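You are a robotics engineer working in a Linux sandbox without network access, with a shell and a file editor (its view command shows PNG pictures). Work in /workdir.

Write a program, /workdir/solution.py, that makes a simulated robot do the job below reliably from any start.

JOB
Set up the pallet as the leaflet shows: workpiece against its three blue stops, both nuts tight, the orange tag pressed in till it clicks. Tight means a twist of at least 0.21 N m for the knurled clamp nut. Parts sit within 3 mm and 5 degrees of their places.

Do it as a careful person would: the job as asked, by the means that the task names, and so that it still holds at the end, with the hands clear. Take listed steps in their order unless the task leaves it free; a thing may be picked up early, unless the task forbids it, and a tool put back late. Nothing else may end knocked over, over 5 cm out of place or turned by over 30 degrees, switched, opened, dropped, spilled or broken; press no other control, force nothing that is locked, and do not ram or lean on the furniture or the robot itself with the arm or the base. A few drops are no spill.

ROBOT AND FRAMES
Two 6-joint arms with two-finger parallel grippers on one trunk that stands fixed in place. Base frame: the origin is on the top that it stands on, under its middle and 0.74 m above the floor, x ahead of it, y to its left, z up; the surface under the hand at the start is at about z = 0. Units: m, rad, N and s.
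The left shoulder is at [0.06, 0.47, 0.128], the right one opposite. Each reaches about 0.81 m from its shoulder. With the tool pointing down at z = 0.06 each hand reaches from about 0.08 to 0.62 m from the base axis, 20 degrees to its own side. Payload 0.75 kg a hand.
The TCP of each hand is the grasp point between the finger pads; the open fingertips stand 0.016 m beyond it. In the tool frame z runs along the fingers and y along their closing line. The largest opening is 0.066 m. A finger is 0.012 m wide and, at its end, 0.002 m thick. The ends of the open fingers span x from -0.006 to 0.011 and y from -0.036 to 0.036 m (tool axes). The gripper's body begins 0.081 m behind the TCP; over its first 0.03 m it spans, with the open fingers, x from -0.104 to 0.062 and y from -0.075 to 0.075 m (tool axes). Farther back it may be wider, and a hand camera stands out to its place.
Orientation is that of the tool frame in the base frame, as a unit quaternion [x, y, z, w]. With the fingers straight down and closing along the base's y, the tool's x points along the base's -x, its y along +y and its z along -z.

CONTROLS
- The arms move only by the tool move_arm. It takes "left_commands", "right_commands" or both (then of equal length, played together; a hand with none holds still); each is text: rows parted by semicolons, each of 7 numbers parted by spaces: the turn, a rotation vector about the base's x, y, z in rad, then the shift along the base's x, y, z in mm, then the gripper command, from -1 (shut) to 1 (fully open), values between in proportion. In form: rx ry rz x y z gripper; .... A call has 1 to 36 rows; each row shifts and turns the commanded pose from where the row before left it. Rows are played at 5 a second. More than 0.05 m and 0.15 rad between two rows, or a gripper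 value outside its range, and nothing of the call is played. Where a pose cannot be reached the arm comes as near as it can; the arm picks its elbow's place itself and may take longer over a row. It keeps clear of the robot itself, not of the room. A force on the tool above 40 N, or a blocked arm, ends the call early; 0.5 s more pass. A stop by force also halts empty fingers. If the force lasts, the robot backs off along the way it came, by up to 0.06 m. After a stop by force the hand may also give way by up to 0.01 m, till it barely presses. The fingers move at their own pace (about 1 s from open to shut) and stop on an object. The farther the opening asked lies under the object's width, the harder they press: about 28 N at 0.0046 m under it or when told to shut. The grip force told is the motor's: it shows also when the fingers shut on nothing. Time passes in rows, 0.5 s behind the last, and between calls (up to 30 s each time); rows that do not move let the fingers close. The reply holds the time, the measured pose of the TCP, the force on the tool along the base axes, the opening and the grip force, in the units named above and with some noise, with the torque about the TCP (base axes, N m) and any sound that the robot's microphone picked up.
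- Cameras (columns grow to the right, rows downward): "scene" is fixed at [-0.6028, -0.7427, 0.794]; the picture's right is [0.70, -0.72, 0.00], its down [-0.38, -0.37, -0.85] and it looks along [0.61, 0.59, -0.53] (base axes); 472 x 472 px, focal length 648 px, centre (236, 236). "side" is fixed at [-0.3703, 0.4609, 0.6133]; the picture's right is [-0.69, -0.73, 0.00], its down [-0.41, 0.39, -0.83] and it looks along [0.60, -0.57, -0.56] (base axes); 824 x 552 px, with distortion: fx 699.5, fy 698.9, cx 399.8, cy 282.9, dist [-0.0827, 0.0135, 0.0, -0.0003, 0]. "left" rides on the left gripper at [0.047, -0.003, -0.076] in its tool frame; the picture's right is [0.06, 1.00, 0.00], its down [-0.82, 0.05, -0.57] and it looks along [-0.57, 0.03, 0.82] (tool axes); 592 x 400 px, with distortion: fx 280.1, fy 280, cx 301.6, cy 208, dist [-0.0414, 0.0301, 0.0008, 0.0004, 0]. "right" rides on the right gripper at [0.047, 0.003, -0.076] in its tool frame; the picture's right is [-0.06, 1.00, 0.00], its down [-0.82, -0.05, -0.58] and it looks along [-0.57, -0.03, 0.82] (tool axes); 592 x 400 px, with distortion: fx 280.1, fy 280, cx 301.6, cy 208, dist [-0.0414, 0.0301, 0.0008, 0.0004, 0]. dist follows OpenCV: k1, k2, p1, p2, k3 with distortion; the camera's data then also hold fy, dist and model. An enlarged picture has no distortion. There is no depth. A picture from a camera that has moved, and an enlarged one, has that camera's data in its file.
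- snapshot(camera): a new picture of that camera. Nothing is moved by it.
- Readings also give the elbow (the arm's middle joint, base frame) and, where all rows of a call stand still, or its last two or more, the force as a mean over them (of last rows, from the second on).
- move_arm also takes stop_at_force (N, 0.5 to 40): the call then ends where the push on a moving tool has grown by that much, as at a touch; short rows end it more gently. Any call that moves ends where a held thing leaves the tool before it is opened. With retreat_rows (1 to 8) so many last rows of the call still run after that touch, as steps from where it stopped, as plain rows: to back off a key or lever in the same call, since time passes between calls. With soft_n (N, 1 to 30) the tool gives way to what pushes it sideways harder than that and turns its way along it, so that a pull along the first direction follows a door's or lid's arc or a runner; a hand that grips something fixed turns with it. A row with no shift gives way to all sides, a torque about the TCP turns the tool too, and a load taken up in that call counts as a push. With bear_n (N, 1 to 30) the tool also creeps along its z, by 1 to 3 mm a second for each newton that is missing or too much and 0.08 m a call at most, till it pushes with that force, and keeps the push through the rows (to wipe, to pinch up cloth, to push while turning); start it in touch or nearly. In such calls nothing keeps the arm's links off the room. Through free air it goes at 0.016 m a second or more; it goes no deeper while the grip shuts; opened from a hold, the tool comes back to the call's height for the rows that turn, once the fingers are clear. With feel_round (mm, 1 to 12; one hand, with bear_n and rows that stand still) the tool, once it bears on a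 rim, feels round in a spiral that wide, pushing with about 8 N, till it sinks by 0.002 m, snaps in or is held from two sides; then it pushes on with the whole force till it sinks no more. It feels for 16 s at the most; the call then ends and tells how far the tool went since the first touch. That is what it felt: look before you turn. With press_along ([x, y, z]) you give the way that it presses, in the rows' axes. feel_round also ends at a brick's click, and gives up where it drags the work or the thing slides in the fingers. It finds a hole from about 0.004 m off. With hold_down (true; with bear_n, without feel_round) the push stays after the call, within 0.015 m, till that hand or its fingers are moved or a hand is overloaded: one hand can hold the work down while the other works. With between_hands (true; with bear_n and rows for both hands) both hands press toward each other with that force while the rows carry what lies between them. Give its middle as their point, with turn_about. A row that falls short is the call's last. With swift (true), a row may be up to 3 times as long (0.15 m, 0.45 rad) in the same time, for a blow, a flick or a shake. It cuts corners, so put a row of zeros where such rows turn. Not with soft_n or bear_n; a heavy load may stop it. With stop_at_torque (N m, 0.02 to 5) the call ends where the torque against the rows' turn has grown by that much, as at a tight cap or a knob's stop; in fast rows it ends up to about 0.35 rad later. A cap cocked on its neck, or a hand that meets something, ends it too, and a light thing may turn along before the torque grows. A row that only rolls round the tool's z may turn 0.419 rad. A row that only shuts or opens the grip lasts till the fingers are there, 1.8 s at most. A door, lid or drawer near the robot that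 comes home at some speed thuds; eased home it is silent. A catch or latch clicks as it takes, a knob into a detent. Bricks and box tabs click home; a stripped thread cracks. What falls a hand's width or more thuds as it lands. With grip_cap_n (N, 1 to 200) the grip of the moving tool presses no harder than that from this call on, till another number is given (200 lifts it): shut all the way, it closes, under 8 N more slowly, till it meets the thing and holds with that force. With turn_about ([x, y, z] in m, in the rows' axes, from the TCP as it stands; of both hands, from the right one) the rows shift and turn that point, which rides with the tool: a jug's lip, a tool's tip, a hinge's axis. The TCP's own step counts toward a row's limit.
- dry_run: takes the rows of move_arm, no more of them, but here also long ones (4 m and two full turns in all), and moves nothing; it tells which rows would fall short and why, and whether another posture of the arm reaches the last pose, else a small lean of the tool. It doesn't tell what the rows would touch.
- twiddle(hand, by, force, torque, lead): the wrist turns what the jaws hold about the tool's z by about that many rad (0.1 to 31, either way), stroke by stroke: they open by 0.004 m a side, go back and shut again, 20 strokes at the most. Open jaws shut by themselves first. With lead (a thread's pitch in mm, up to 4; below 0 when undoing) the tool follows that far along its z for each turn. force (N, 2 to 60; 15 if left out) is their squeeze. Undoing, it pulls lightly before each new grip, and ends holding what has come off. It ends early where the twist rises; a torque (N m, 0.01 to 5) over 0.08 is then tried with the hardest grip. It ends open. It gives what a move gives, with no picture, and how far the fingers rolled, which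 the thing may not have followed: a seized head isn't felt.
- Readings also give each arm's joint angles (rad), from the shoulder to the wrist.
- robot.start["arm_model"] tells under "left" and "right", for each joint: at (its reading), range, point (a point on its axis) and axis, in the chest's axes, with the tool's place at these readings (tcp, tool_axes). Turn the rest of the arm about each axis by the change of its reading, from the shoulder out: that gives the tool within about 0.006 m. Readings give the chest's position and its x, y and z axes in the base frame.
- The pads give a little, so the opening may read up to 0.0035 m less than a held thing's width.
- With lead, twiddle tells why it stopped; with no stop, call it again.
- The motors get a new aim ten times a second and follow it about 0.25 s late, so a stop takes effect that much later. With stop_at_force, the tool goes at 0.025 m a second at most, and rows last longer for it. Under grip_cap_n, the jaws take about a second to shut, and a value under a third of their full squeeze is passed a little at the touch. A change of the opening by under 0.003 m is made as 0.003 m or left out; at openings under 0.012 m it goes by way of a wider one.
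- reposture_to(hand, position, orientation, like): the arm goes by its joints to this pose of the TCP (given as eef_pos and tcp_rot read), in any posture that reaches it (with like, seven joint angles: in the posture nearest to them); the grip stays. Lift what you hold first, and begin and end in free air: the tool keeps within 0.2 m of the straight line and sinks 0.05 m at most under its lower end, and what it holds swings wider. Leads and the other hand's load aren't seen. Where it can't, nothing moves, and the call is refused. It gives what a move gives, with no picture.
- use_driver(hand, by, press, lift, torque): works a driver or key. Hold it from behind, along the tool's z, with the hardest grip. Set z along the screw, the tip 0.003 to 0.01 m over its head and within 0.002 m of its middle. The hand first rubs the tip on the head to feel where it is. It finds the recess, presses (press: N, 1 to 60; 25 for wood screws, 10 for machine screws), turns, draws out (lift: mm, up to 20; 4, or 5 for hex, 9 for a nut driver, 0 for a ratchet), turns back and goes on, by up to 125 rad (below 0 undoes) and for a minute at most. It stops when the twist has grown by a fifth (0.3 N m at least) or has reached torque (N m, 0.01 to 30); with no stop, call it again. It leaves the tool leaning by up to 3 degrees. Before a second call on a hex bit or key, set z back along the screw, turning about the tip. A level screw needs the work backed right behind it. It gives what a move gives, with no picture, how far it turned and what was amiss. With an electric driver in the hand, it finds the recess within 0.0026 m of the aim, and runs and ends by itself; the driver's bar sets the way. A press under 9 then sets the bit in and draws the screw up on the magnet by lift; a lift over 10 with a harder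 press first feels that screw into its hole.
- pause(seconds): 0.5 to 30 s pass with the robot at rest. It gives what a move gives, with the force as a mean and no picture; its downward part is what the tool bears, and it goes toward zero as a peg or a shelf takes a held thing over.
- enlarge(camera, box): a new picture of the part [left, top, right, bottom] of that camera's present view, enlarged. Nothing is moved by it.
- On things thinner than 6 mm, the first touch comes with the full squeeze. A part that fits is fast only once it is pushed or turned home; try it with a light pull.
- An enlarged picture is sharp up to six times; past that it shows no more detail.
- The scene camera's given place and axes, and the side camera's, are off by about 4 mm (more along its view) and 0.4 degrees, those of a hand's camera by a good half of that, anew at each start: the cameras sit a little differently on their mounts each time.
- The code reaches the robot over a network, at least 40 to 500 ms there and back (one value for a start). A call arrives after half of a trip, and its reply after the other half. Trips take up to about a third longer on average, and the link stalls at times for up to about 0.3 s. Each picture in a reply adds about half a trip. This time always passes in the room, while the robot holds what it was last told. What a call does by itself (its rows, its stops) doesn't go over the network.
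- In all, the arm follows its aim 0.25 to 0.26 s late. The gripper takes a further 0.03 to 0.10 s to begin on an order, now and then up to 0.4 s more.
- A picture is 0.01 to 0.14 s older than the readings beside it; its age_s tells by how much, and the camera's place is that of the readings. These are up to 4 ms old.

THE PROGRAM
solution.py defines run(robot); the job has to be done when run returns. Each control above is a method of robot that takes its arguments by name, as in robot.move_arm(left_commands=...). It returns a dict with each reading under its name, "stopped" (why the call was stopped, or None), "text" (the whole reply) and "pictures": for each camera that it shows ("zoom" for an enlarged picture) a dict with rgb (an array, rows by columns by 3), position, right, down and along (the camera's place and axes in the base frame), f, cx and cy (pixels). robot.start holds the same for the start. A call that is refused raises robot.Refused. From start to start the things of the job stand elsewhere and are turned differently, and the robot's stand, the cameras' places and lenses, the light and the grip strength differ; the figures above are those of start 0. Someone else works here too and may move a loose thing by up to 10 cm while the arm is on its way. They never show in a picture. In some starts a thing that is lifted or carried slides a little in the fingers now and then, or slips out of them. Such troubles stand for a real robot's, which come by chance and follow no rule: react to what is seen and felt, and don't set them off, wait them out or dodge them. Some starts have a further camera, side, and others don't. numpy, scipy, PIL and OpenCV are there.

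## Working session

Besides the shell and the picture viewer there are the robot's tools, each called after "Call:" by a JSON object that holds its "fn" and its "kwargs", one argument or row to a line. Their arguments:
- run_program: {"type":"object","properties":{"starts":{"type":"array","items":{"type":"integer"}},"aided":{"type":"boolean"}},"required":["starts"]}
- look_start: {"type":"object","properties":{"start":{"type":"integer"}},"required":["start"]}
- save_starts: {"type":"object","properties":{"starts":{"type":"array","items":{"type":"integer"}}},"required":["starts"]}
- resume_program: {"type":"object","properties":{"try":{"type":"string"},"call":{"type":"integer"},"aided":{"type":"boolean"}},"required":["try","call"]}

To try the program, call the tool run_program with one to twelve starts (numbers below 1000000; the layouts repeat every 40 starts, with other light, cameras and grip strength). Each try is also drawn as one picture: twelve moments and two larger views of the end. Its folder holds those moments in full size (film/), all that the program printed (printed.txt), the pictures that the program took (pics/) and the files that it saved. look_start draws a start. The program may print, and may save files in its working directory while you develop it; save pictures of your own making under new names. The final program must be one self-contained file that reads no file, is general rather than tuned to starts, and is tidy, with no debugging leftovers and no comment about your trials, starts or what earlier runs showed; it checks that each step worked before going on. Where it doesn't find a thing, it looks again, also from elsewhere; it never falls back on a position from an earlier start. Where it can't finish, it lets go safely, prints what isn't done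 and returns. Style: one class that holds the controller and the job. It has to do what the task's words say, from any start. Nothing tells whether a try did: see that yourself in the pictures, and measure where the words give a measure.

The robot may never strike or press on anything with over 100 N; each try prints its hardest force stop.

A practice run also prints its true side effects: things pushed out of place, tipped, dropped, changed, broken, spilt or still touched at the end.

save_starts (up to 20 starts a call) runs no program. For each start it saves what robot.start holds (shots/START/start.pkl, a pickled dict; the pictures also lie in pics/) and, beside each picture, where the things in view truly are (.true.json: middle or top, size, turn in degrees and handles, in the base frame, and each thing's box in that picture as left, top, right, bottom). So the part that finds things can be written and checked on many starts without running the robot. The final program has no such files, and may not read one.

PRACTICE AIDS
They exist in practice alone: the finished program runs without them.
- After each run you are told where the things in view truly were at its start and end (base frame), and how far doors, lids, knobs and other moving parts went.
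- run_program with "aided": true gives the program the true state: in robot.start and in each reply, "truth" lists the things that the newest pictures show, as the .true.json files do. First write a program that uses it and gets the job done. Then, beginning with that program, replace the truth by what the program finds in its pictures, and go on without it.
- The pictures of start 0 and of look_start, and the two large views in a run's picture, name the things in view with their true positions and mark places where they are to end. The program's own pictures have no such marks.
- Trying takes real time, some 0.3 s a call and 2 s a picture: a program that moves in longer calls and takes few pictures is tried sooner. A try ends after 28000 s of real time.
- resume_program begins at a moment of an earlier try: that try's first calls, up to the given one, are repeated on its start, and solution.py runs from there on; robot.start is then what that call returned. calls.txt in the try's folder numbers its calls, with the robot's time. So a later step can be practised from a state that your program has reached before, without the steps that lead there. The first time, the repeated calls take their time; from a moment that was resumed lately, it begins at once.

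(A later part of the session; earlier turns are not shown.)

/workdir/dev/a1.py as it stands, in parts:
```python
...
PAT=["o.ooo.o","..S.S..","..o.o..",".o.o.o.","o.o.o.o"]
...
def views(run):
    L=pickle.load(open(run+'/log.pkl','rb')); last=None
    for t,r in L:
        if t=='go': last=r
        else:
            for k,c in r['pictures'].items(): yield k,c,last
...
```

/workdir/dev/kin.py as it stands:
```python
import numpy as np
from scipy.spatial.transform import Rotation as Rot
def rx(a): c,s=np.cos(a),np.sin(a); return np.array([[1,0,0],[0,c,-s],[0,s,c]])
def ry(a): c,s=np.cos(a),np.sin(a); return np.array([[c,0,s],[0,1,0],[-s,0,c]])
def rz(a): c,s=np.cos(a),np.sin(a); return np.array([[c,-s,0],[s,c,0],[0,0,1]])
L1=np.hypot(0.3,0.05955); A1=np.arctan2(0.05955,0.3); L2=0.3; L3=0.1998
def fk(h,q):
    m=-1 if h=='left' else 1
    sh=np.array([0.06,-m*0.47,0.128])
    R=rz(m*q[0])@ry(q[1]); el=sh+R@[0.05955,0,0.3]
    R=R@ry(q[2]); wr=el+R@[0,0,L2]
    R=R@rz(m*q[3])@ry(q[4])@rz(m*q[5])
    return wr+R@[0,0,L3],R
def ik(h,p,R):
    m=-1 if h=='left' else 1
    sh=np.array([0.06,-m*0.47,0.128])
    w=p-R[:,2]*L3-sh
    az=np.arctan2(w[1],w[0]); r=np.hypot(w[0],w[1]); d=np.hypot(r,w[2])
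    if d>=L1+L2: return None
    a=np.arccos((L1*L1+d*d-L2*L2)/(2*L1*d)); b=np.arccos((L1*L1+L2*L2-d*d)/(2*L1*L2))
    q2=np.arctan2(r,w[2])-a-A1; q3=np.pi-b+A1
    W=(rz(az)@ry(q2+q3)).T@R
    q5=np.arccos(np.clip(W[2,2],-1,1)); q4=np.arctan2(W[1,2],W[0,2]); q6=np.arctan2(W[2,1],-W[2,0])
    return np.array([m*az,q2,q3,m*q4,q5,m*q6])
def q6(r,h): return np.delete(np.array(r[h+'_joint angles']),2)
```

View /workdir/pics/t.png

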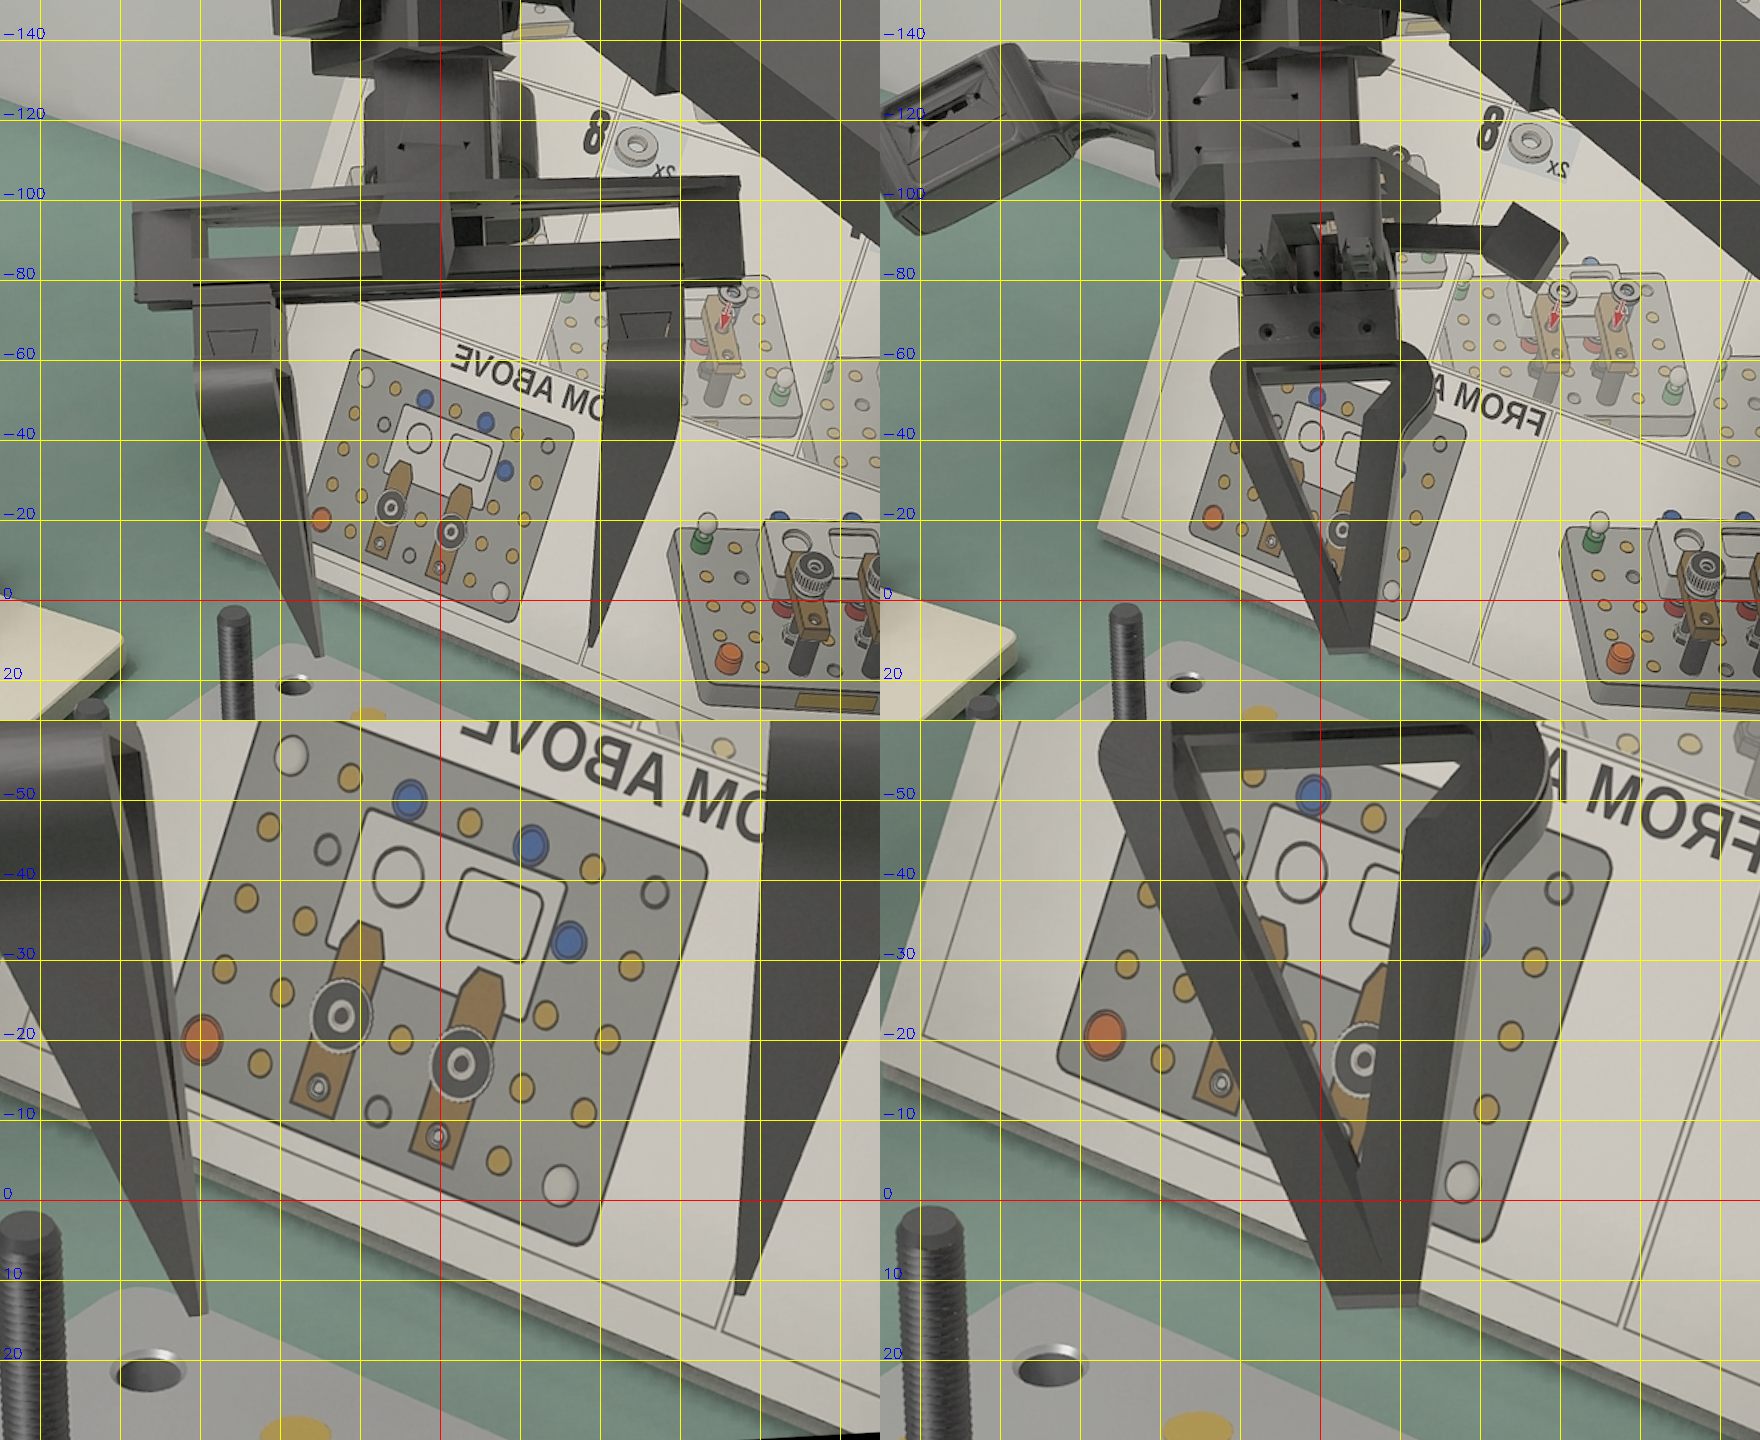

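```bash
cd /workdir
python3 - <<'EOF'
import cv2,numpy as np,glob,pickle,sys
sys.path.insert(0,'dev')
from a1 import *
V=[v for v in views('runs/008_start0') if v[0]=='left']
a=[(255*(V[i][1]['rgb'][...,::-1]/255.)**.6).astype('u1') for i in (2,1,-1)]
b=[]
for h in('left','right'):
    acc=0
    for s in range(40):
        c=pickle.load(open(f'shots/{s}/start.pkl','rb'))['pictures'][h]
        g=c['rgb'][...,1].astype('f4'); acc=acc+g/np.median(g[:100])
    b.append(cv2.cvtColor(cv2.resize(np.clip(acc/40*200,0,255).astype('u1')[120:220,170:466],None,fx=3,fy=3,interpolation=cv2.INTER_NEAREST),cv2.COLOR_GRAY2BGR))
cv2.imwrite('pics/t.png',np.vstack([np.hstack(a),np.hstack(b)]))
EOF
```

```text
(no output)
```

View /workdir/pics/t.png

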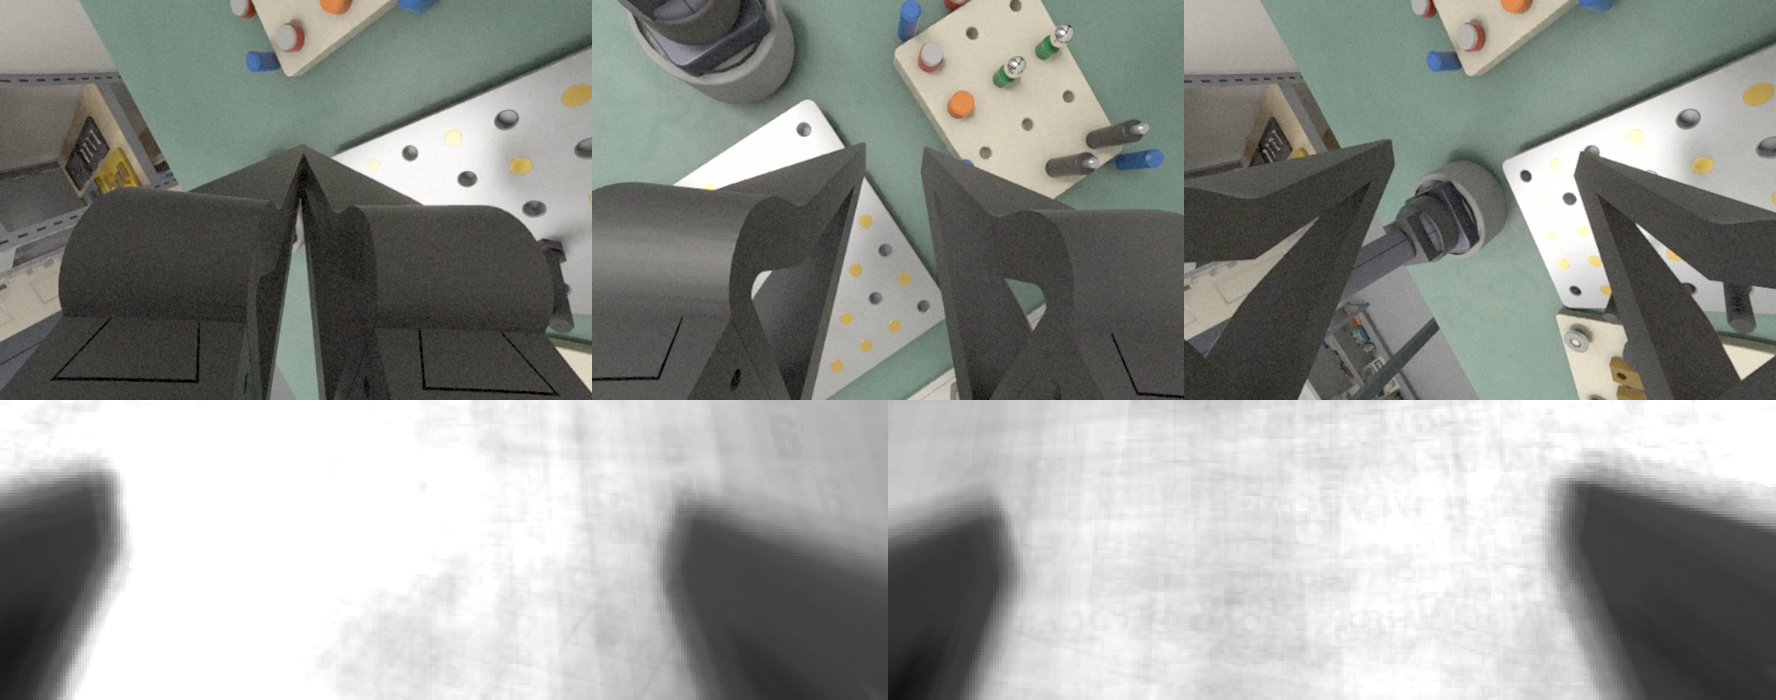

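```bash
cd /workdir; mkdir -p src; cat > src/m1_geom.py <<'EOF'
"""Set up a grid pallet as its leaflet shows, with two arms and their hand cameras."""
from types import SimpleNamespace

import cv2
import numpy as np
from scipy.spatial import ConvexHull
from scipy.spatial.transform import Rotation

MM = 0.001
DEG = np.pi / 180
X, Y, Z = np.eye(3)
HANDS = ("left", "right")


# ---------------------------------------------------------------- poses (4 x 4 matrices)

def pose(rotation=None, position=(0, 0, 0)):
    result = np.eye(4)
    if rotation is not None:
        result[:3, :3] = rotation
    result[:3, 3] = position
    return result


def shift(x=0.0, y=0.0, z=0.0):
    return pose(None, (x, y, z))


def turn(vector):
    return pose(cv2.Rodrigues(np.asarray(vector, float))[0])


def inverse(frame):
    return pose(frame[:3, :3].T, -frame[:3, :3].T @ frame[:3, 3])


def carry(frame, points):
    return np.asarray(points) @ frame[:3, :3].T + frame[:3, 3]


def unit(vector):
    return vector / (np.linalg.norm(vector, axis=-1, keepdims=True) + 1e-12)


def nudged(frame, step):
    """The frame, turned about its origin by step[:3] and shifted by step[3:], along base axes."""
    return pose(turn(step[:3])[:3, :3] @ frame[:3, :3], frame[:3, 3] + step[3:])


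def raised(frame, height):
    return shift(z=height) @ frame


def step_between(start, end):
    """The step for which nudged(start, step) is end."""
    rotation = Rotation.from_matrix(end[:3, :3] @ start[:3, :3].T).as_rotvec()
    return np.r_[rotation, end[:3, 3] - start[:3, 3]]


def flat_pose(x, y, z, yaw):
    return shift(x, y, z) @ turn(Z * yaw)


def yaw_of(frame):
    return np.arctan2(frame[1, 0], frame[0, 0])


def wrapped(angle):
    return (angle + np.pi) % (2 * np.pi) - np.pi


def axis_pose(position, axis):
    """Some pose whose z runs along the axis."""
    side = unit(np.cross(Z if abs(axis[2]) < 0.9 else Y, axis))
    return pose(np.array([side, np.cross(axis, side), axis]).T, position)


def tool_pose(position, yaw, lean=0.0):
    """Fingers down with the camera toward yaw + 180 degrees; a lean above 0 lifts the camera."""
    return pose(None, position) @ turn(Z * yaw) @ turn(Y * (np.pi + lean))


# ---------------------------------------------------------------- the arms

ELBOW_OFFSET, UPPER_ARM, FOREARM, WRIST_TO_TCP = 0.05955, 0.3, 0.3, 0.1998
MIRROR = {"left": -1, "right": 1}
JOINT_PLAY = np.array([6.0, 11.0, 11.0, 7.0, 3.0, 5.0]) * 1e-3


def link_poses(arm, joints):
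    """Poses of the upper arm, the forearm, the wrist and the tool."""
    upper = pose(None, arm.shoulder) @ turn(Z * arm.mirror * joints[0]) @ turn(Y * joints[1])
    fore = upper @ shift(ELBOW_OFFSET, 0, UPPER_ARM) @ turn(Y * joints[2])
    wrist = fore @ shift(z=FOREARM) @ turn(Z * arm.mirror * joints[3]) @ turn(Y * joints[4])
    return upper, fore, wrist, wrist @ turn(Z * arm.mirror * joints[5]) @ shift(z=WRIST_TO_TCP)


def forward(arm, joints):
    return link_poses(arm, joints)[3]


def joints_for(arm, tool):
    """Joint angles for a tool pose (elbow up, wrist bent down), or None if it is too far."""
    wrist = tool[:3, 3] - tool[:3, 2] * WRIST_TO_TCP - arm.shoulder
    upper, bend = np.hypot(ELBOW_OFFSET, UPPER_ARM), np.arctan2(ELBOW_OFFSET, UPPER_ARM)
    reach = np.linalg.norm(wrist)
    if not 0.05 < reach < upper + FOREARM:
        return None
    waist = np.arctan2(wrist[1], wrist[0])
    shoulder = (np.arctan2(np.hypot(wrist[0], wrist[1]), wrist[2]) - bend
                - np.arccos((upper ** 2 + reach ** 2 - FOREARM ** 2) / (2 * upper * reach)))
    elbow = np.pi + bend - np.arccos((upper ** 2 + FOREARM ** 2 - reach ** 2) / (2 * upper * FOREARM))
    rest = (turn(Z * waist) @ turn(Y * (shoulder + elbow)))[:3, :3].T @ tool[:3, :3]
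    return np.array([arm.mirror * waist, shoulder, elbow,
                     arm.mirror * np.arctan2(rest[1, 2], rest[0, 2]),
                     np.arccos(np.clip(rest[2, 2], -1, 1)),
                     arm.mirror * np.arctan2(rest[2, 1], -rest[2, 0])])

EOF
cat > dev/t_survey.py <<'EOF'
import pickle, time
def run(robot):
    r=robot.start; log=[]; arms={}
    def meas(h): return pose(Rotation.from_quat(r[h+'_tcp_rot']).as_matrix(),r[h+'_eef_pos'])
    def q(h): return np.delete(r[h+'_joint angles'],2)
    for h in HANDS:
        a=SimpleNamespace(shoulder=np.array([.06,-MIRROR[h]*.47,.128]),mirror=MIRROR[h],cmd=meas(h),e=np.zeros(6),bias=np.zeros(6)); arms[h]=a
    def plan(h,T):
        a=arms[h]; q0=q(h); q1=joints_for(a,T); d=step_between(meas(h),T)
        return int(np.ceil(max(np.linalg.norm(d[3:])/.04,np.linalg.norm(d[:3])/.125,1)))
    def go(T):
        nonlocal r
        n=max(plan(h,T[h]) for h in T); kw={}; q0={h:q(h) for h in T}
        for h in T:
            a=arms[h]; qq=q(h); d=step_between(meas(h),T[h]); rows=[]
            for k in list(range(1,n+1))+[n]:
                qn=joints_for(a,nudged(meas(h),d*k/n)); a.e=np.where(abs(qn-qq)>1e-3,JOINT_PLAY*np.sign(qn-qq),a.e); qq=qn
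                c=forward(a,qn+a.e+a.bias); s=step_between(a.cmd,c); s/=max(1,np.linalg.norm(s[:3])/.149,np.linalg.norm(s[3:])/.049); a.cmd=nudged(a.cmd,s)
                rows.append(' '.join('%.5f'%v for v in np.r_[s[:3],s[3:]*1000,1]))
            kw[h+'_commands']=';'.join(rows)
        r=robot.move_arm(**kw); log.append(('go',r))
        for h in T:
            a=arms[h]
            if r['stopped']: a.cmd=meas(h); print(r['stopped'])
            off=joints_for(a,a.cmd)-q(h); moved=abs(q(h)-q0[h])>.003
            a.e=np.where(moved,a.e,np.clip(off-a.bias,-JOINT_PLAY,JOINT_PLAY)); a.bias=off-a.e
            s=step_between(T[h],meas(h)); log.append(('err',dict(h=h,s=s,n=n,pictures={})))
    def snap(h): log.append(('snap',robot.snapshot(camera=h)))
    def view(h,x,y,z,yaw,lean):
        return tool_pose((x,y,z),yaw*DEG,lean*DEG)
    L=[(.2,.2,.19,-80,22),(.13,.2,.19,-90,22),(.13,.12,.19,-90,20),(.24,.11,.19,-90,20)]
    R=[(.23,-.27,.19,80,20),(.12,-.27,.19,90,20),(.12,-.2,.19,90,20),(.23,-.19,.19,90,20)]
    for l,rr in zip(L,R):
        go({'left':view('left',*l),'right':view('right',*rr)}); snap('left'); snap('right')
    go({'left':view('left',.17,.02,.17,-70,15),'right':view('right',.24,-.28,.19,90,10)}); snap('left')
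    for i in range(2): go({'left':view('left',.17,.02,.14,-70,5)})
    snap('left')
    go({'left':view('left',.24,.2,.19,-70,15)})
    go({'right':view('right',.17,-.08,.17,70,15)}); snap('right')
    for i in range(2): go({'right':view('right',.17,-.08,.14,70,5)})
    snap('right')
    pickle.dump(log,open('log.pkl','wb'))
EOF
cat src/m1_geom.py dev/t_survey.py > solution.py
```

```text
(no output)
```

Call:
{"fn": "run_program", "kwargs": {
  "starts": [0,1,2,3,5,7,8,11,15,18,23,29]
}}

```text
start 0: the program ran to its end; ended at 20 s after 23 calls; force stops 0; side effects: none; picture: runs/009_start0/film.png
truly, at the start (base frame, m): grid pallet middle [0.188, -0.051, 0.047], turned 0.0 degrees; rest pad middle [0.28, 0.134, 0.013], turned 37.0 degrees; rest pad middle [0.072, 0.181, 0.013], turned 180.0 degrees; rest pad middle [0.106, 0.129, 0.022], turned -90.0 degrees; stop pin middle [0.28, 0.241, 0.022], turned 133.0 degrees; stop pin middle [0.197, 0.098, 0.022], turned 7.0 degrees; stop pin middle [0.073, 0.129, 0.022], turned -91.0 degrees; heel post middle [0.244, 0.221, 0.038], turned -90.0 degrees; heel post middle [0.244, 0.175, 0.038], turned -90.0 degrees; datum ball middle [0.152, 0.221, 0.031], turned -90.0 degrees; datum ball middle [0.152, 0.175, 0.031], turned -90.0 degrees; aluminium workpiece middle [0.228, -0.285, 0.025], turned -126.0 degrees; strap clamp middle [0.135, -0.217, 0.019], turned -99.0 degrees; thick washer middle [0.072, -0.175, 0.023], turned -99.0 degrees; strap clamp middle [0.129, -0.257, 0.019], turned -99.0 degrees; thick washer middle [0.056, -0.277, 0.023], turned -99.0 degrees
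truly, at the end (base frame, m): grid pallet middle [0.188, -0.051, 0.047], turned 0.0 degrees; rest pad middle [0.28, 0.134, 0.013], turned 37.0 degrees; rest pad middle [0.072, 0.181, 0.013], turned 180.0 degrees; rest pad middle [0.106, 0.129, 0.022], turned -90.0 degrees; stop pin middle [0.28, 0.241, 0.022], turned 133.0 degrees; stop pin middle [0.197, 0.098, 0.022], turned 7.0 degrees; stop pin middle [0.073, 0.129, 0.022], turned -91.0 degrees; heel post middle [0.244, 0.221, 0.038], turned -90.0 degrees; heel post middle [0.244, 0.175, 0.038], turned -90.0 degrees; datum ball middle [0.152, 0.221, 0.031], turned -90.0 degrees; datum ball middle [0.152, 0.175, 0.031], turned -90.0 degrees; aluminium workpiece middle [0.228, -0.285, 0.025], turned -126.0 degrees; strap clamp middle [0.135, -0.217, 0.019], turned -99.0 degrees; thick washer middle [0.072, -0.175, 0.023], turned -99.0 degrees; strap clamp middle [0.129, -0.257, 0.019], turned -99.0 degrees; thick washer middle [0.056, -0.277, 0.023], turned -99.0 degrees

start 1: the program ran to its end; ended at 20 s after 23 calls; force stops 0; side effects: none; picture: runs/009_start1/film.png
truly, at the start (base frame, m): grid pallet middle [0.145, -0.04, 0.047], turned -90.0 degrees; rest pad middle [0.14, 0.254, 0.013], turned 175.0 degrees; rest pad middle [0.106, 0.175, 0.022], turned -90.0 degrees; rest pad middle [0.106, 0.129, 0.022], turned -90.0 degrees; stop pin middle [0.278, 0.215, 0.022], turned 4.0 degrees; stop pin middle [0.203, 0.097, 0.022], turned 154.0 degrees; stop pin middle [0.198, 0.129, 0.031], turned -90.0 degrees; heel post middle [0.237, 0.287, 0.009], turned -179.0 degrees; heel post middle [0.244, 0.175, 0.038], turned -90.0 degrees; datum ball middle [0.152, 0.221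, 0.031], turned -90.0 degrees; datum ball middle [0.152, 0.175, 0.031], turned -90.0 degrees; aluminium workpiece middle [0.246, -0.303, 0.025], turned -104.0 degrees; strap clamp middle [0.155, -0.26, 0.019], turned -104.0 degrees; thick washer middle [0.096, -0.212, 0.023], turned -104.0 degrees; strap clamp middle [0.146, -0.298, 0.019], turned -104.0 degrees; thick washer middle [0.071, -0.313, 0.023], turned -104.0 degrees
truly, at the end (base frame, m): grid pallet middle [0.145, -0.04, 0.047], turned -90.0 degrees; rest pad middle [0.14, 0.254, 0.013], turned 175.0 degrees; rest pad middle [0.106, 0.175, 0.022], turned -90.0 degrees; rest pad middle [0.106, 0.129, 0.022], turned -90.0 degrees; stop pin middle [0.278, 0.215, 0.022], turned 4.0 degrees; stop pin middle [0.203, 0.097, 0.022], turned 154.0 degrees; stop pin middle [0.198, 0.129, 0.031], turned -90.0 degrees; heel post middle [0.237, 0.287, 0.009], turned -179.0 degrees; heel post middle [0.244, 0.175, 0.038], turned -90.0 degrees; datum ball middle [0.152, 0.221, 0.031], turned -90.0 degrees; datum ball middle [0.152, 0.175, 0.031], turned -90.0 degrees; aluminium workpiece middle [0.246, -0.303, 0.025], turned -104.0 degrees; strap clamp middle [0.155, -0.26, 0.019], turned -104.0 degrees; thick washer middle [0.096, -0.212, 0.023], turned -104.0 degrees; strap clamp middle [0.146, -0.298, 0.019], turned -104.0 degrees; thick washer middle [0.071, -0.313, 0.023], turned -104.0 degrees

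start 2: the program ran to its end; ended at 21 s after 23 calls; force stops 0; side effects: none; picture: runs/009_start2/film.png
truly, at the start (base frame, m): grid pallet middle [0.145, -0.04, 0.047], turned -90.0 degrees; rest pad middle [0.122, 0.253, 0.013], turned -2.0 degrees; rest pad middle [0.106, 0.175, 0.022], turned -90.0 degrees; rest pad middle [0.106, 0.129, 0.022], turned -90.0 degrees; stop pin middle [0.198, 0.221, 0.031], turned -90.0 degrees; stop pin middle [0.245, 0.072, 0.008], turned -180.0 degrees; stop pin middle [0.198, 0.129, 0.031], turned -90.0 degrees; heel post middle [0.31, 0.226, 0.009], turned -91.0 degrees; heel post middle [0.244, 0.175, 0.038], turned -90.0 degrees; datum ball middle [0.152, 0.221, 0.031], turned -90.0 degrees; datum ball middle [0.152, 0.175, 0.031], turned -90.0 degrees; aluminium workpiece middle [0.266, -0.267, 0.025], turned -97.0 degrees; strap clamp middle [0.17, -0.235, 0.019], turned -97.0 degrees; thick washer middle [0.106, -0.195, 0.023], turned -97.0 degrees; strap clamp middle [0.196, -0.323, 0.019], turned -1.0 degrees; thick washer middle [0.093, -0.299, 0.023], turned -97.0 degrees
truly, at the end (base frame, m): grid pallet middle [0.145, -0.04, 0.047], turned -90.0 degrees; rest pad middle [0.122, 0.253, 0.013], turned -2.0 degrees; rest pad middle [0.106, 0.175, 0.022], turned -90.0 degrees; rest pad middle [0.106, 0.129, 0.022], turned -90.0 degrees; stop pin middle [0.198, 0.221, 0.031], turned -90.0 degrees; stop pin middle [0.245, 0.072, 0.008], turned -180.0 degrees; stop pin middle [0.198, 0.129, 0.031], turned -90.0 degrees; heel post middle [0.31, 0.226, 0.009], turned -91.0 degrees; heel post middle [0.244, 0.175, 0.038], turned -90.0 degrees; datum ball middle [0.152, 0.221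, 0.031], turned -90.0 degrees; datum ball middle [0.152, 0.175, 0.031], turned -90.0 degrees; aluminium workpiece middle [0.266, -0.267, 0.025], turned -97.0 degrees; strap clamp middle [0.17, -0.235, 0.019], turned -97.0 degrees; thick washer middle [0.106, -0.195, 0.023], turned -97.0 degrees; strap clamp middle [0.196, -0.323, 0.019], turned -1.0 degrees; thick washer middle [0.093, -0.299, 0.023], turned -97.0 degrees

start 3: the program ran to its end; ended at 21 s after 23 calls; force stops 0; side effects: none; picture: runs/009_start3/film.png
truly, at the start (base frame, m): grid pallet middle [0.145, -0.04, 0.047], turned -90.0 degrees; rest pad middle [0.106, 0.221, 0.022], turned -90.0 degrees; rest pad middle [0.106, 0.175, 0.022], turned -90.0 degrees; rest pad middle [0.106, 0.129, 0.022], turned -90.0 degrees; stop pin middle [0.168, 0.255, 0.022], turned 176.0 degrees; stop pin middle [0.23, 0.098, 0.022], turned 161.0 degrees; stop pin middle [0.186, 0.089, 0.018], turned 50.0 degrees; heel post middle [0.28, 0.134, 0.03], turned 109.0 degrees; heel post middle [0.244, 0.175, 0.038], turned -90.0 degrees; datum ball middle [0.152, 0.221, 0.031], turned -90.0 degrees; datum ball middle [0.073, 0.145, 0.022], turned -98.0 degrees; aluminium workpiece middle [0.257, -0.279, 0.025], turned -97.0 degrees; strap clamp middle [0.161, -0.247, 0.019], turned -97.0 degrees; thick washer middle [0.096, -0.207, 0.023], turned -97.0 degrees; strap clamp middle [0.156, -0.287, 0.019], turned -97.0 degrees; thick washer middle [0.084, -0.31, 0.023], turned -97.0 degrees
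truly, at the end (base frame, m): grid pallet middle [0.145, -0.04, 0.047], turned -90.0 degrees; rest pad middle [0.106, 0.221, 0.022], turned -90.0 degrees; rest pad middle [0.106, 0.175, 0.022], turned -90.0 degrees; rest pad middle [0.106, 0.129, 0.022], turned -90.0 degrees; stop pin middle [0.168, 0.255, 0.022], turned 176.0 degrees; stop pin middle [0.23, 0.098, 0.022], turned 161.0 degrees; stop pin middle [0.186, 0.089, 0.018], turned 50.0 degrees; heel post middle [0.28, 0.134, 0.03], turned 109.0 degrees; heel post middle [0.244, 0.175, 0.038], turned -90.0 degrees; datum ball middle [0.152, 0.221, 0.031], turned -90.0 degrees; datum ball middle [0.073, 0.145, 0.022], turned -98.0 degrees; aluminium workpiece middle [0.257, -0.279, 0.025], turned -97.0 degrees; strap clamp middle [0.161, -0.247, 0.019], turned -97.0 degrees; thick washer middle [0.096, -0.207, 0.023], turned -97.0 degrees; strap clamp middle [0.156, -0.287, 0.019], turned -97.0 degrees; thick washer middle [0.084, -0.31, 0.023], turned -97.0 degrees

start 5: the program ran to its end; ended at 21 s after 23 calls; force stops 0; side effects: none; picture: runs/009_start5/film.png
truly, at the start (base frame, m): grid pallet middle [0.145, -0.04, 0.047], turned -90.0 degrees; rest pad middle [0.089, 0.255, 0.013], turned 17.0 degrees; rest pad middle [0.052, 0.145, 0.01], turned 86.0 degrees; rest pad middle [0.106, 0.129, 0.022], turned -90.0 degrees; stop pin middle [0.278, 0.185, 0.022], turned 138.0 degrees; stop pin middle [0.198, 0.175, 0.031], turned -90.0 degrees; stop pin middle [0.072, 0.106, 0.022], turned -99.0 degrees; heel post middle [0.308, 0.227, 0.009], turned 84.0 degrees; heel post middle [0.244, 0.175, 0.038], turned -90.0 degrees; datum ball middle [0.113, 0.097,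 0.022], turned -2.0 degrees; datum ball middle [0.211, 0.091, 0.008], turned -121.0 degrees; aluminium workpiece middle [0.19, -0.265, 0.025], turned -92.0 degrees; strap clamp middle [0.091, -0.242, 0.019], turned -92.0 degrees; thick washer middle [0.023, -0.208, 0.023], turned -92.0 degrees; strap clamp middle [0.09, -0.282, 0.019], turned -92.0 degrees; thick washer middle [0.02, -0.312, 0.023], turned -92.0 degrees
truly, at the end (base frame, m): grid pallet middle [0.145, -0.04, 0.047], turned -90.0 degrees; rest pad middle [0.089, 0.255, 0.013], turned 17.0 degrees; rest pad middle [0.052, 0.145, 0.01], turned 86.0 degrees; rest pad middle [0.106, 0.129, 0.022], turned -90.0 degrees; stop pin middle [0.278, 0.185, 0.022], turned 138.0 degrees; stop pin middle [0.198, 0.175, 0.031], turned -90.0 degrees; stop pin middle [0.072, 0.106, 0.022], turned -99.0 degrees; heel post middle [0.308, 0.227, 0.009], turned 84.0 degrees; heel post middle [0.244, 0.175, 0.038], turned -90.0 degrees; datum ball middle [0.113, 0.097, 0.022], turned -2.0 degrees; datum ball middle [0.211, 0.091, 0.008], turned -121.0 degrees; aluminium workpiece middle [0.19, -0.265, 0.025], turned -92.0 degrees; strap clamp middle [0.091, -0.242, 0.019], turned -92.0 degrees; thick washer middle [0.023, -0.208, 0.023], turned -92.0 degrees; strap clamp middle [0.09, -0.282, 0.019], turned -92.0 degrees; thick washer middle [0.02, -0.312, 0.023], turned -92.0 degrees

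start 7: the program ran to its end; ended at 18 s after 23 calls; force stops 0; side effects: none; picture: runs/009_start7/film.png
truly, at the start (base frame, m): grid pallet middle [0.145, -0.04, 0.047], turned -90.0 degrees; rest pad middle [0.03, 0.224, 0.013], turned -10.0 degrees; rest pad middle [0.027, 0.118, 0.013], turned 84.0 degrees; rest pad middle [0.106, 0.129, 0.022], turned -90.0 degrees; stop pin middle [0.146, 0.271, 0.008], turned -3.0 degrees; stop pin middle [0.198, 0.175, 0.031], turned -90.0 degrees; stop pin middle [0.198, 0.129, 0.031], turned -90.0 degrees; heel post middle [0.244, 0.221, 0.038], turned -90.0 degrees; heel post middle [0.244, 0.175, 0.038], turned -90.0 degrees; datum ball middle [0.277, 0.101, 0.022], turned -102.0 degrees; datum ball middle [0.152, 0.175, 0.031], turned -90.0 degrees; aluminium workpiece middle [0.263, -0.282, 0.025], turned -102.0 degrees; strap clamp middle [0.171, -0.241, 0.019], turned -102.0 degrees; thick washer middle [0.11, -0.195, 0.023], turned -102.0 degrees; strap clamp middle [0.162, -0.28, 0.019], turned -102.0 degrees; thick washer middle [0.088, -0.297, 0.023], turned -102.0 degrees
truly, at the end (base frame, m): grid pallet middle [0.145, -0.04, 0.047], turned -90.0 degrees; rest pad middle [0.03, 0.224, 0.013], turned -10.0 degrees; rest pad middle [0.027, 0.118, 0.013], turned 84.0 degrees; rest pad middle [0.106, 0.129, 0.022], turned -90.0 degrees; stop pin middle [0.146, 0.271, 0.008], turned -3.0 degrees; stop pin middle [0.198, 0.175, 0.031], turned -90.0 degrees; stop pin middle [0.198, 0.129, 0.031], turned -90.0 degrees; heel post middle [0.244, 0.221, 0.038], turned -90.0 degrees; heel post middle [0.244, 0.175, 0.038], turned -90.0 degrees; datum ball middle [0.277, 0.101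, 0.022], turned -102.0 degrees; datum ball middle [0.152, 0.175, 0.031], turned -90.0 degrees; aluminium workpiece middle [0.263, -0.282, 0.025], turned -102.0 degrees; strap clamp middle [0.171, -0.241, 0.019], turned -102.0 degrees; thick washer middle [0.11, -0.195, 0.023], turned -102.0 degrees; strap clamp middle [0.162, -0.28, 0.019], turned -102.0 degrees; thick washer middle [0.088, -0.297, 0.023], turned -102.0 degrees

start 8: the program ran to its end; ended at 19 s after 23 calls; force stops 0; side effects: none; picture: runs/009_start8/film.png
truly, at the start (base frame, m): grid pallet middle [0.145, -0.04, 0.047], turned -90.0 degrees; rest pad middle [0.077, 0.293, 0.013], turned 105.0 degrees; rest pad middle [0.106, 0.175, 0.022], turned -90.0 degrees; rest pad middle [0.108, 0.084, 0.01], turned -4.0 degrees; stop pin middle [0.28, 0.221, 0.022], turned -112.0 degrees; stop pin middle [0.198, 0.175, 0.031], turned -90.0 degrees; stop pin middle [0.072, 0.14, 0.022], turned -24.0 degrees; heel post middle [0.244, 0.221, 0.038], turned -90.0 degrees; heel post middle [0.244, 0.175, 0.038], turned -90.0 degrees; datum ball middle [0.152, 0.221, 0.031], turned -90.0 degrees; datum ball middle [0.152, 0.175, 0.031], turned -90.0 degrees; aluminium workpiece middle [0.271, -0.27, 0.025], turned -96.0 degrees; strap clamp middle [0.175, -0.239, 0.019], turned -96.0 degrees; thick washer middle [0.109, -0.2, 0.023], turned -96.0 degrees; strap clamp middle [0.17, -0.279, 0.019], turned -96.0 degrees; thick washer middle [0.098, -0.303, 0.023], turned -96.0 degrees
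truly, at the end (base frame, m): grid pallet middle [0.145, -0.04, 0.047], turned -90.0 degrees; rest pad middle [0.077, 0.293, 0.013], turned 105.0 degrees; rest pad middle [0.106, 0.175, 0.022], turned -90.0 degrees; rest pad middle [0.108, 0.084, 0.01], turned -4.0 degrees; stop pin middle [0.28, 0.221, 0.022], turned -112.0 degrees; stop pin middle [0.198, 0.175, 0.031], turned -90.0 degrees; stop pin middle [0.072, 0.14, 0.022], turned -24.0 degrees; heel post middle [0.244, 0.221, 0.038], turned -90.0 degrees; heel post middle [0.244, 0.175, 0.038], turned -90.0 degrees; datum ball middle [0.152, 0.221, 0.031], turned -90.0 degrees; datum ball middle [0.152, 0.175, 0.031], turned -90.0 degrees; aluminium workpiece middle [0.271, -0.27, 0.025], turned -96.0 degrees; strap clamp middle [0.175, -0.239, 0.019], turned -96.0 degrees; thick washer middle [0.109, -0.2, 0.023], turned -96.0 degrees; strap clamp middle [0.17, -0.279, 0.019], turned -96.0 degrees; thick washer middle [0.098, -0.303, 0.023], turned -96.0 degrees

start 11: the program ran to its end; ended at 22 s after 23 calls; force stops 0; side effects: none; picture: runs/009_start11/film.png
truly, at the start (base frame, m): grid pallet middle [0.145, -0.04, 0.047], turned -90.0 degrees; rest pad middle [0.106, 0.221, 0.022], turned -90.0 degrees; rest pad middle [0.106, 0.175, 0.022], turned -90.0 degrees; rest pad middle [0.248, 0.05, 0.013], turned -121.0 degrees; stop pin middle [0.278, 0.164, 0.022], turned -158.0 degrees; stop pin middle [0.198, 0.175, 0.031], turned -90.0 degrees; stop pin middle [0.198, 0.129, 0.031], turned -90.0 degrees; heel post middle [0.171, 0.255, 0.03], turned -56.0 degrees; heel post middle [0.244, 0.175, 0.038], turned -90.0 degrees; datum ball middle [0.152, 0.221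, 0.031], turned -90.0 degrees; datum ball middle [0.152, 0.175, 0.031], turned -90.0 degrees; aluminium workpiece middle [0.249, -0.257, 0.025], turned -90.0 degrees; strap clamp middle [0.15, -0.237, 0.019], turned -90.0 degrees; thick washer middle [0.081, -0.206, 0.023], turned -90.0 degrees; strap clamp middle [0.192, -0.321, 0.019], turned -179.0 degrees; thick washer middle [0.082, -0.31, 0.023], turned -90.0 degrees
truly, at the end (base frame, m): grid pallet middle [0.145, -0.04, 0.047], turned -90.0 degrees; rest pad middle [0.106, 0.221, 0.022], turned -90.0 degrees; rest pad middle [0.106, 0.175, 0.022], turned -90.0 degrees; rest pad middle [0.248, 0.05, 0.013], turned -121.0 degrees; stop pin middle [0.278, 0.164, 0.022], turned -158.0 degrees; stop pin middle [0.198, 0.175, 0.031], turned -90.0 degrees; stop pin middle [0.198, 0.129, 0.031], turned -90.0 degrees; heel post middle [0.171, 0.255, 0.03], turned -56.0 degrees; heel post middle [0.244, 0.175, 0.038], turned -90.0 degrees; datum ball middle [0.152, 0.221, 0.031], turned -90.0 degrees; datum ball middle [0.152, 0.175, 0.031], turned -90.0 degrees; aluminium workpiece middle [0.249, -0.257, 0.025], turned -90.0 degrees; strap clamp middle [0.15, -0.237, 0.019], turned -90.0 degrees; thick washer middle [0.081, -0.206, 0.023], turned -90.0 degrees; strap clamp middle [0.192, -0.321, 0.019], turned -179.0 degrees; thick washer middle [0.082, -0.31, 0.023], turned -90.0 degrees

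start 15: the program ran to its end; ended at 18 s after 23 calls; force stops 0; side effects: none; picture: runs/009_start15/film.png
truly, at the start (base frame, m): grid pallet middle [0.145, -0.04, 0.047], turned -90.0 degrees; rest pad middle [0.106, 0.221, 0.022], turned -90.0 degrees; rest pad middle [0.106, 0.175, 0.022], turned -90.0 degrees; rest pad middle [0.106, 0.129, 0.022], turned -90.0 degrees; stop pin middle [0.278, 0.171, 0.022], turned -34.0 degrees; stop pin middle [0.198, 0.175, 0.031], turned -90.0 degrees; stop pin middle [0.198, 0.129, 0.031], turned -90.0 degrees; heel post middle [0.244, 0.221, 0.038], turned -90.0 degrees; heel post middle [0.244, 0.175, 0.038], turned -90.0 degrees; datum ball middle [0.16, 0.254, 0.022], turned -75.0 degrees; datum ball middle [0.152, 0.175, 0.031], turned -90.0 degrees; aluminium workpiece middle [0.206, -0.318, 0.025], turned -102.0 degrees; strap clamp middle [0.115, -0.252, 0.019], turned -96.0 degrees; thick washer middle [0.05, -0.213, 0.023], turned -96.0 degrees; strap clamp middle [0.111, -0.292, 0.019], turned -96.0 degrees; thick washer middle [0.039, -0.316, 0.023], turned -96.0 degrees
truly, at the end (base frame, m): grid pallet middle [0.145, -0.04, 0.047], turned -90.0 degrees; rest pad middle [0.106, 0.221, 0.022], turned -90.0 degrees; rest pad middle [0.106, 0.175, 0.022], turned -90.0 degrees; rest pad middle [0.106, 0.129, 0.022], turned -90.0 degrees; stop pin middle [0.278, 0.171, 0.022], turned -34.0 degrees; stop pin middle [0.198, 0.175, 0.031], turned -90.0 degrees; stop pin middle [0.198, 0.129, 0.031], turned -90.0 degrees; heel post middle [0.244, 0.221, 0.038], turned -90.0 degrees; heel post middle [0.244, 0.175, 0.038], turned -90.0 degrees; datum ball middle [0.16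, 0.254, 0.022], turned -75.0 degrees; datum ball middle [0.152, 0.175, 0.031], turned -90.0 degrees; aluminium workpiece middle [0.206, -0.318, 0.025], turned -102.0 degrees; strap clamp middle [0.115, -0.252, 0.019], turned -96.0 degrees; thick washer middle [0.05, -0.213, 0.023], turned -96.0 degrees; strap clamp middle [0.111, -0.292, 0.019], turned -96.0 degrees; thick washer middle [0.039, -0.316, 0.023], turned -96.0 degrees

start 18: the program ran to its end; ended at 24 s after 23 calls; force stops 0; side effects: none; picture: runs/009_start18/film.png
truly, at the start (base frame, m): grid pallet middle [0.145, -0.04, 0.047], turned -90.0 degrees; rest pad middle [0.106, 0.221, 0.022], turned -90.0 degrees; rest pad middle [0.106, 0.175, 0.022], turned -90.0 degrees; rest pad middle [0.01, 0.118, 0.009], turned 128.0 degrees; stop pin middle [0.235, 0.275, 0.008], turned 179.0 degrees; stop pin middle [0.249, 0.083, 0.008], turned 33.0 degrees; stop pin middle [0.198, 0.129, 0.031], turned -90.0 degrees; heel post middle [0.244, 0.221, 0.038], turned -90.0 degrees; heel post middle [0.244, 0.175, 0.038], turned -90.0 degrees; datum ball middle [0.28, 0.146, 0.022], turned -74.0 degrees; datum ball middle [0.152, 0.175, 0.031], turned -90.0 degrees; aluminium workpiece middle [0.266, -0.286, 0.025], turned 88.0 degrees; strap clamp middle [0.177, -0.238, 0.019], turned -94.0 degrees; thick washer middle [0.11, -0.202, 0.023], turned -94.0 degrees; strap clamp middle [0.174, -0.278, 0.019], turned -94.0 degrees; thick washer middle [0.103, -0.306, 0.023], turned -94.0 degrees
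truly, at the end (base frame, m): grid pallet middle [0.145, -0.04, 0.047], turned -90.0 degrees; rest pad middle [0.106, 0.221, 0.022], turned -90.0 degrees; rest pad middle [0.106, 0.175, 0.022], turned -90.0 degrees; rest pad middle [0.01, 0.118, 0.009], turned 128.0 degrees; stop pin middle [0.235, 0.275, 0.008], turned 179.0 degrees; stop pin middle [0.249, 0.083, 0.008], turned 33.0 degrees; stop pin middle [0.198, 0.129, 0.031], turned -90.0 degrees; heel post middle [0.244, 0.221, 0.038], turned -90.0 degrees; heel post middle [0.244, 0.175, 0.038], turned -90.0 degrees; datum ball middle [0.28, 0.146, 0.022], turned -74.0 degrees; datum ball middle [0.152, 0.175, 0.031], turned -90.0 degrees; aluminium workpiece middle [0.266, -0.286, 0.025], turned 88.0 degrees; strap clamp middle [0.177, -0.238, 0.019], turned -94.0 degrees; thick washer middle [0.11, -0.202, 0.023], turned -94.0 degrees; strap clamp middle [0.174, -0.278, 0.019], turned -94.0 degrees; thick washer middle [0.103, -0.306, 0.023], turned -94.0 degrees

start 23: the program ran to its end; ended at 26 s after 23 calls; force stops 0; side effects: none; picture: runs/009_start23/film.png
truly, at the start (base frame, m): grid pallet middle [0.19, -0.025, 0.047], turned 2.0 degrees; rest pad middle [0.192, 0.255, 0.013], turned 134.0 degrees; rest pad middle [0.106, 0.175, 0.022], turned -90.0 degrees; rest pad middle [0.253, 0.068, 0.013], turned -111.0 degrees; stop pin middle [0.071, 0.216, 0.022], turned 160.0 degrees; stop pin middle [0.198, 0.175, 0.031], turned -90.0 degrees; stop pin middle [0.198, 0.129, 0.031], turned -90.0 degrees; heel post middle [0.244, 0.221, 0.038], turned -90.0 degrees; heel post middle [0.212, 0.097, 0.03], turned 93.0 degrees; datum ball middle [0.136, 0.275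, 0.008], turned -179.0 degrees; datum ball middle [0.152, 0.175, 0.031], turned -90.0 degrees; aluminium workpiece middle [0.216, -0.277, 0.025], turned -97.0 degrees; strap clamp middle [0.166, -0.207, 0.019], turned -4.0 degrees; thick washer middle [0.056, -0.205, 0.023], turned -97.0 degrees; strap clamp middle [0.115, -0.285, 0.019], turned -97.0 degrees; thick washer middle [0.043, -0.308, 0.023], turned -97.0 degrees
truly, at the end (base frame, m): grid pallet middle [0.19, -0.025, 0.047], turned 2.0 degrees; rest pad middle [0.192, 0.255, 0.013], turned 134.0 degrees; rest pad middle [0.106, 0.175, 0.022], turned -90.0 degrees; rest pad middle [0.253, 0.068, 0.013], turned -111.0 degrees; stop pin middle [0.071, 0.216, 0.022], turned 160.0 degrees; stop pin middle [0.198, 0.175, 0.031], turned -90.0 degrees; stop pin middle [0.198, 0.129, 0.031], turned -90.0 degrees; heel post middle [0.244, 0.221, 0.038], turned -90.0 degrees; heel post middle [0.212, 0.097, 0.03], turned 93.0 degrees; datum ball middle [0.136, 0.275, 0.008], turned -179.0 degrees; datum ball middle [0.152, 0.175, 0.031], turned -90.0 degrees; aluminium workpiece middle [0.216, -0.277, 0.025], turned -97.0 degrees; strap clamp middle [0.166, -0.207, 0.019], turned -4.0 degrees; thick washer middle [0.056, -0.205, 0.023], turned -97.0 degrees; strap clamp middle [0.115, -0.285, 0.019], turned -97.0 degrees; thick washer middle [0.043, -0.308, 0.023], turned -97.0 degrees

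start 29: the program ran to its end; ended at 25 s after 23 calls; force stops 0; side effects: none; picture: runs/009_start29/film.png
truly, at the start (base frame, m): grid pallet middle [0.145, -0.04, 0.047], turned -90.0 degrees; rest pad middle [0.128, 0.224, 0.022], turned -88.0 degrees; rest pad middle [0.032, 0.174, 0.01], turned 92.0 degrees; rest pad middle [0.132, 0.132, 0.022], turned -88.0 degrees; stop pin middle [0.22, 0.228, 0.031], turned -88.0 degrees; stop pin middle [0.222, 0.182, 0.031], turned -88.0 degrees; stop pin middle [0.267, 0.098, 0.022], turned -30.0 degrees; heel post middle [0.266, 0.23, 0.038], turned -88.0 degrees; heel post middle [0.268, 0.184, 0.038], turned -88.0 degrees; datum ball middle [0.174, 0.226, 0.031], turned -88.0 degrees; datum ball middle [0.176, 0.18, 0.031], turned -88.0 degrees; aluminium workpiece middle [0.274, -0.277, 0.025], turned 76.0 degrees; strap clamp middle [0.208, -0.241, 0.019], turned 3.0 degrees; thick washer middle [0.1, -0.226, 0.023], turned -97.0 degrees; strap clamp middle [0.089, -0.271, 0.019], turned 76.0 degrees; thick washer middle [0.088, -0.329, 0.023], turned -97.0 degrees
truly, at the end (base frame, m): grid pallet middle [0.145, -0.04, 0.047], turned -90.0 degrees; rest pad middle [0.128, 0.224, 0.022], turned -88.0 degrees; rest pad middle [0.032, 0.174, 0.01], turned 92.0 degrees; rest pad middle [0.132, 0.132, 0.022], turned -88.0 degrees; stop pin middle [0.22, 0.228, 0.031], turned -88.0 degrees; stop pin middle [0.222, 0.182, 0.031], turned -88.0 degrees; stop pin middle [0.267, 0.098, 0.022], turned -30.0 degrees; heel post middle [0.266, 0.23, 0.038], turned -88.0 degrees; heel post middle [0.268, 0.184, 0.038], turned -88.0 degrees; datum ball middle [0.174, 0.226, 0.031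], turned -88.0 degrees; datum ball middle [0.176, 0.18, 0.031], turned -88.0 degrees; aluminium workpiece middle [0.274, -0.277, 0.025], turned 76.0 degrees; strap clamp middle [0.208, -0.241, 0.019], turned 3.0 degrees; thick washer middle [0.1, -0.226, 0.023], turned -97.0 degrees; strap clamp middle [0.089, -0.271, 0.019], turned 76.0 degrees; thick washer middle [0.088, -0.329, 0.023], turned -97.0 degrees
```

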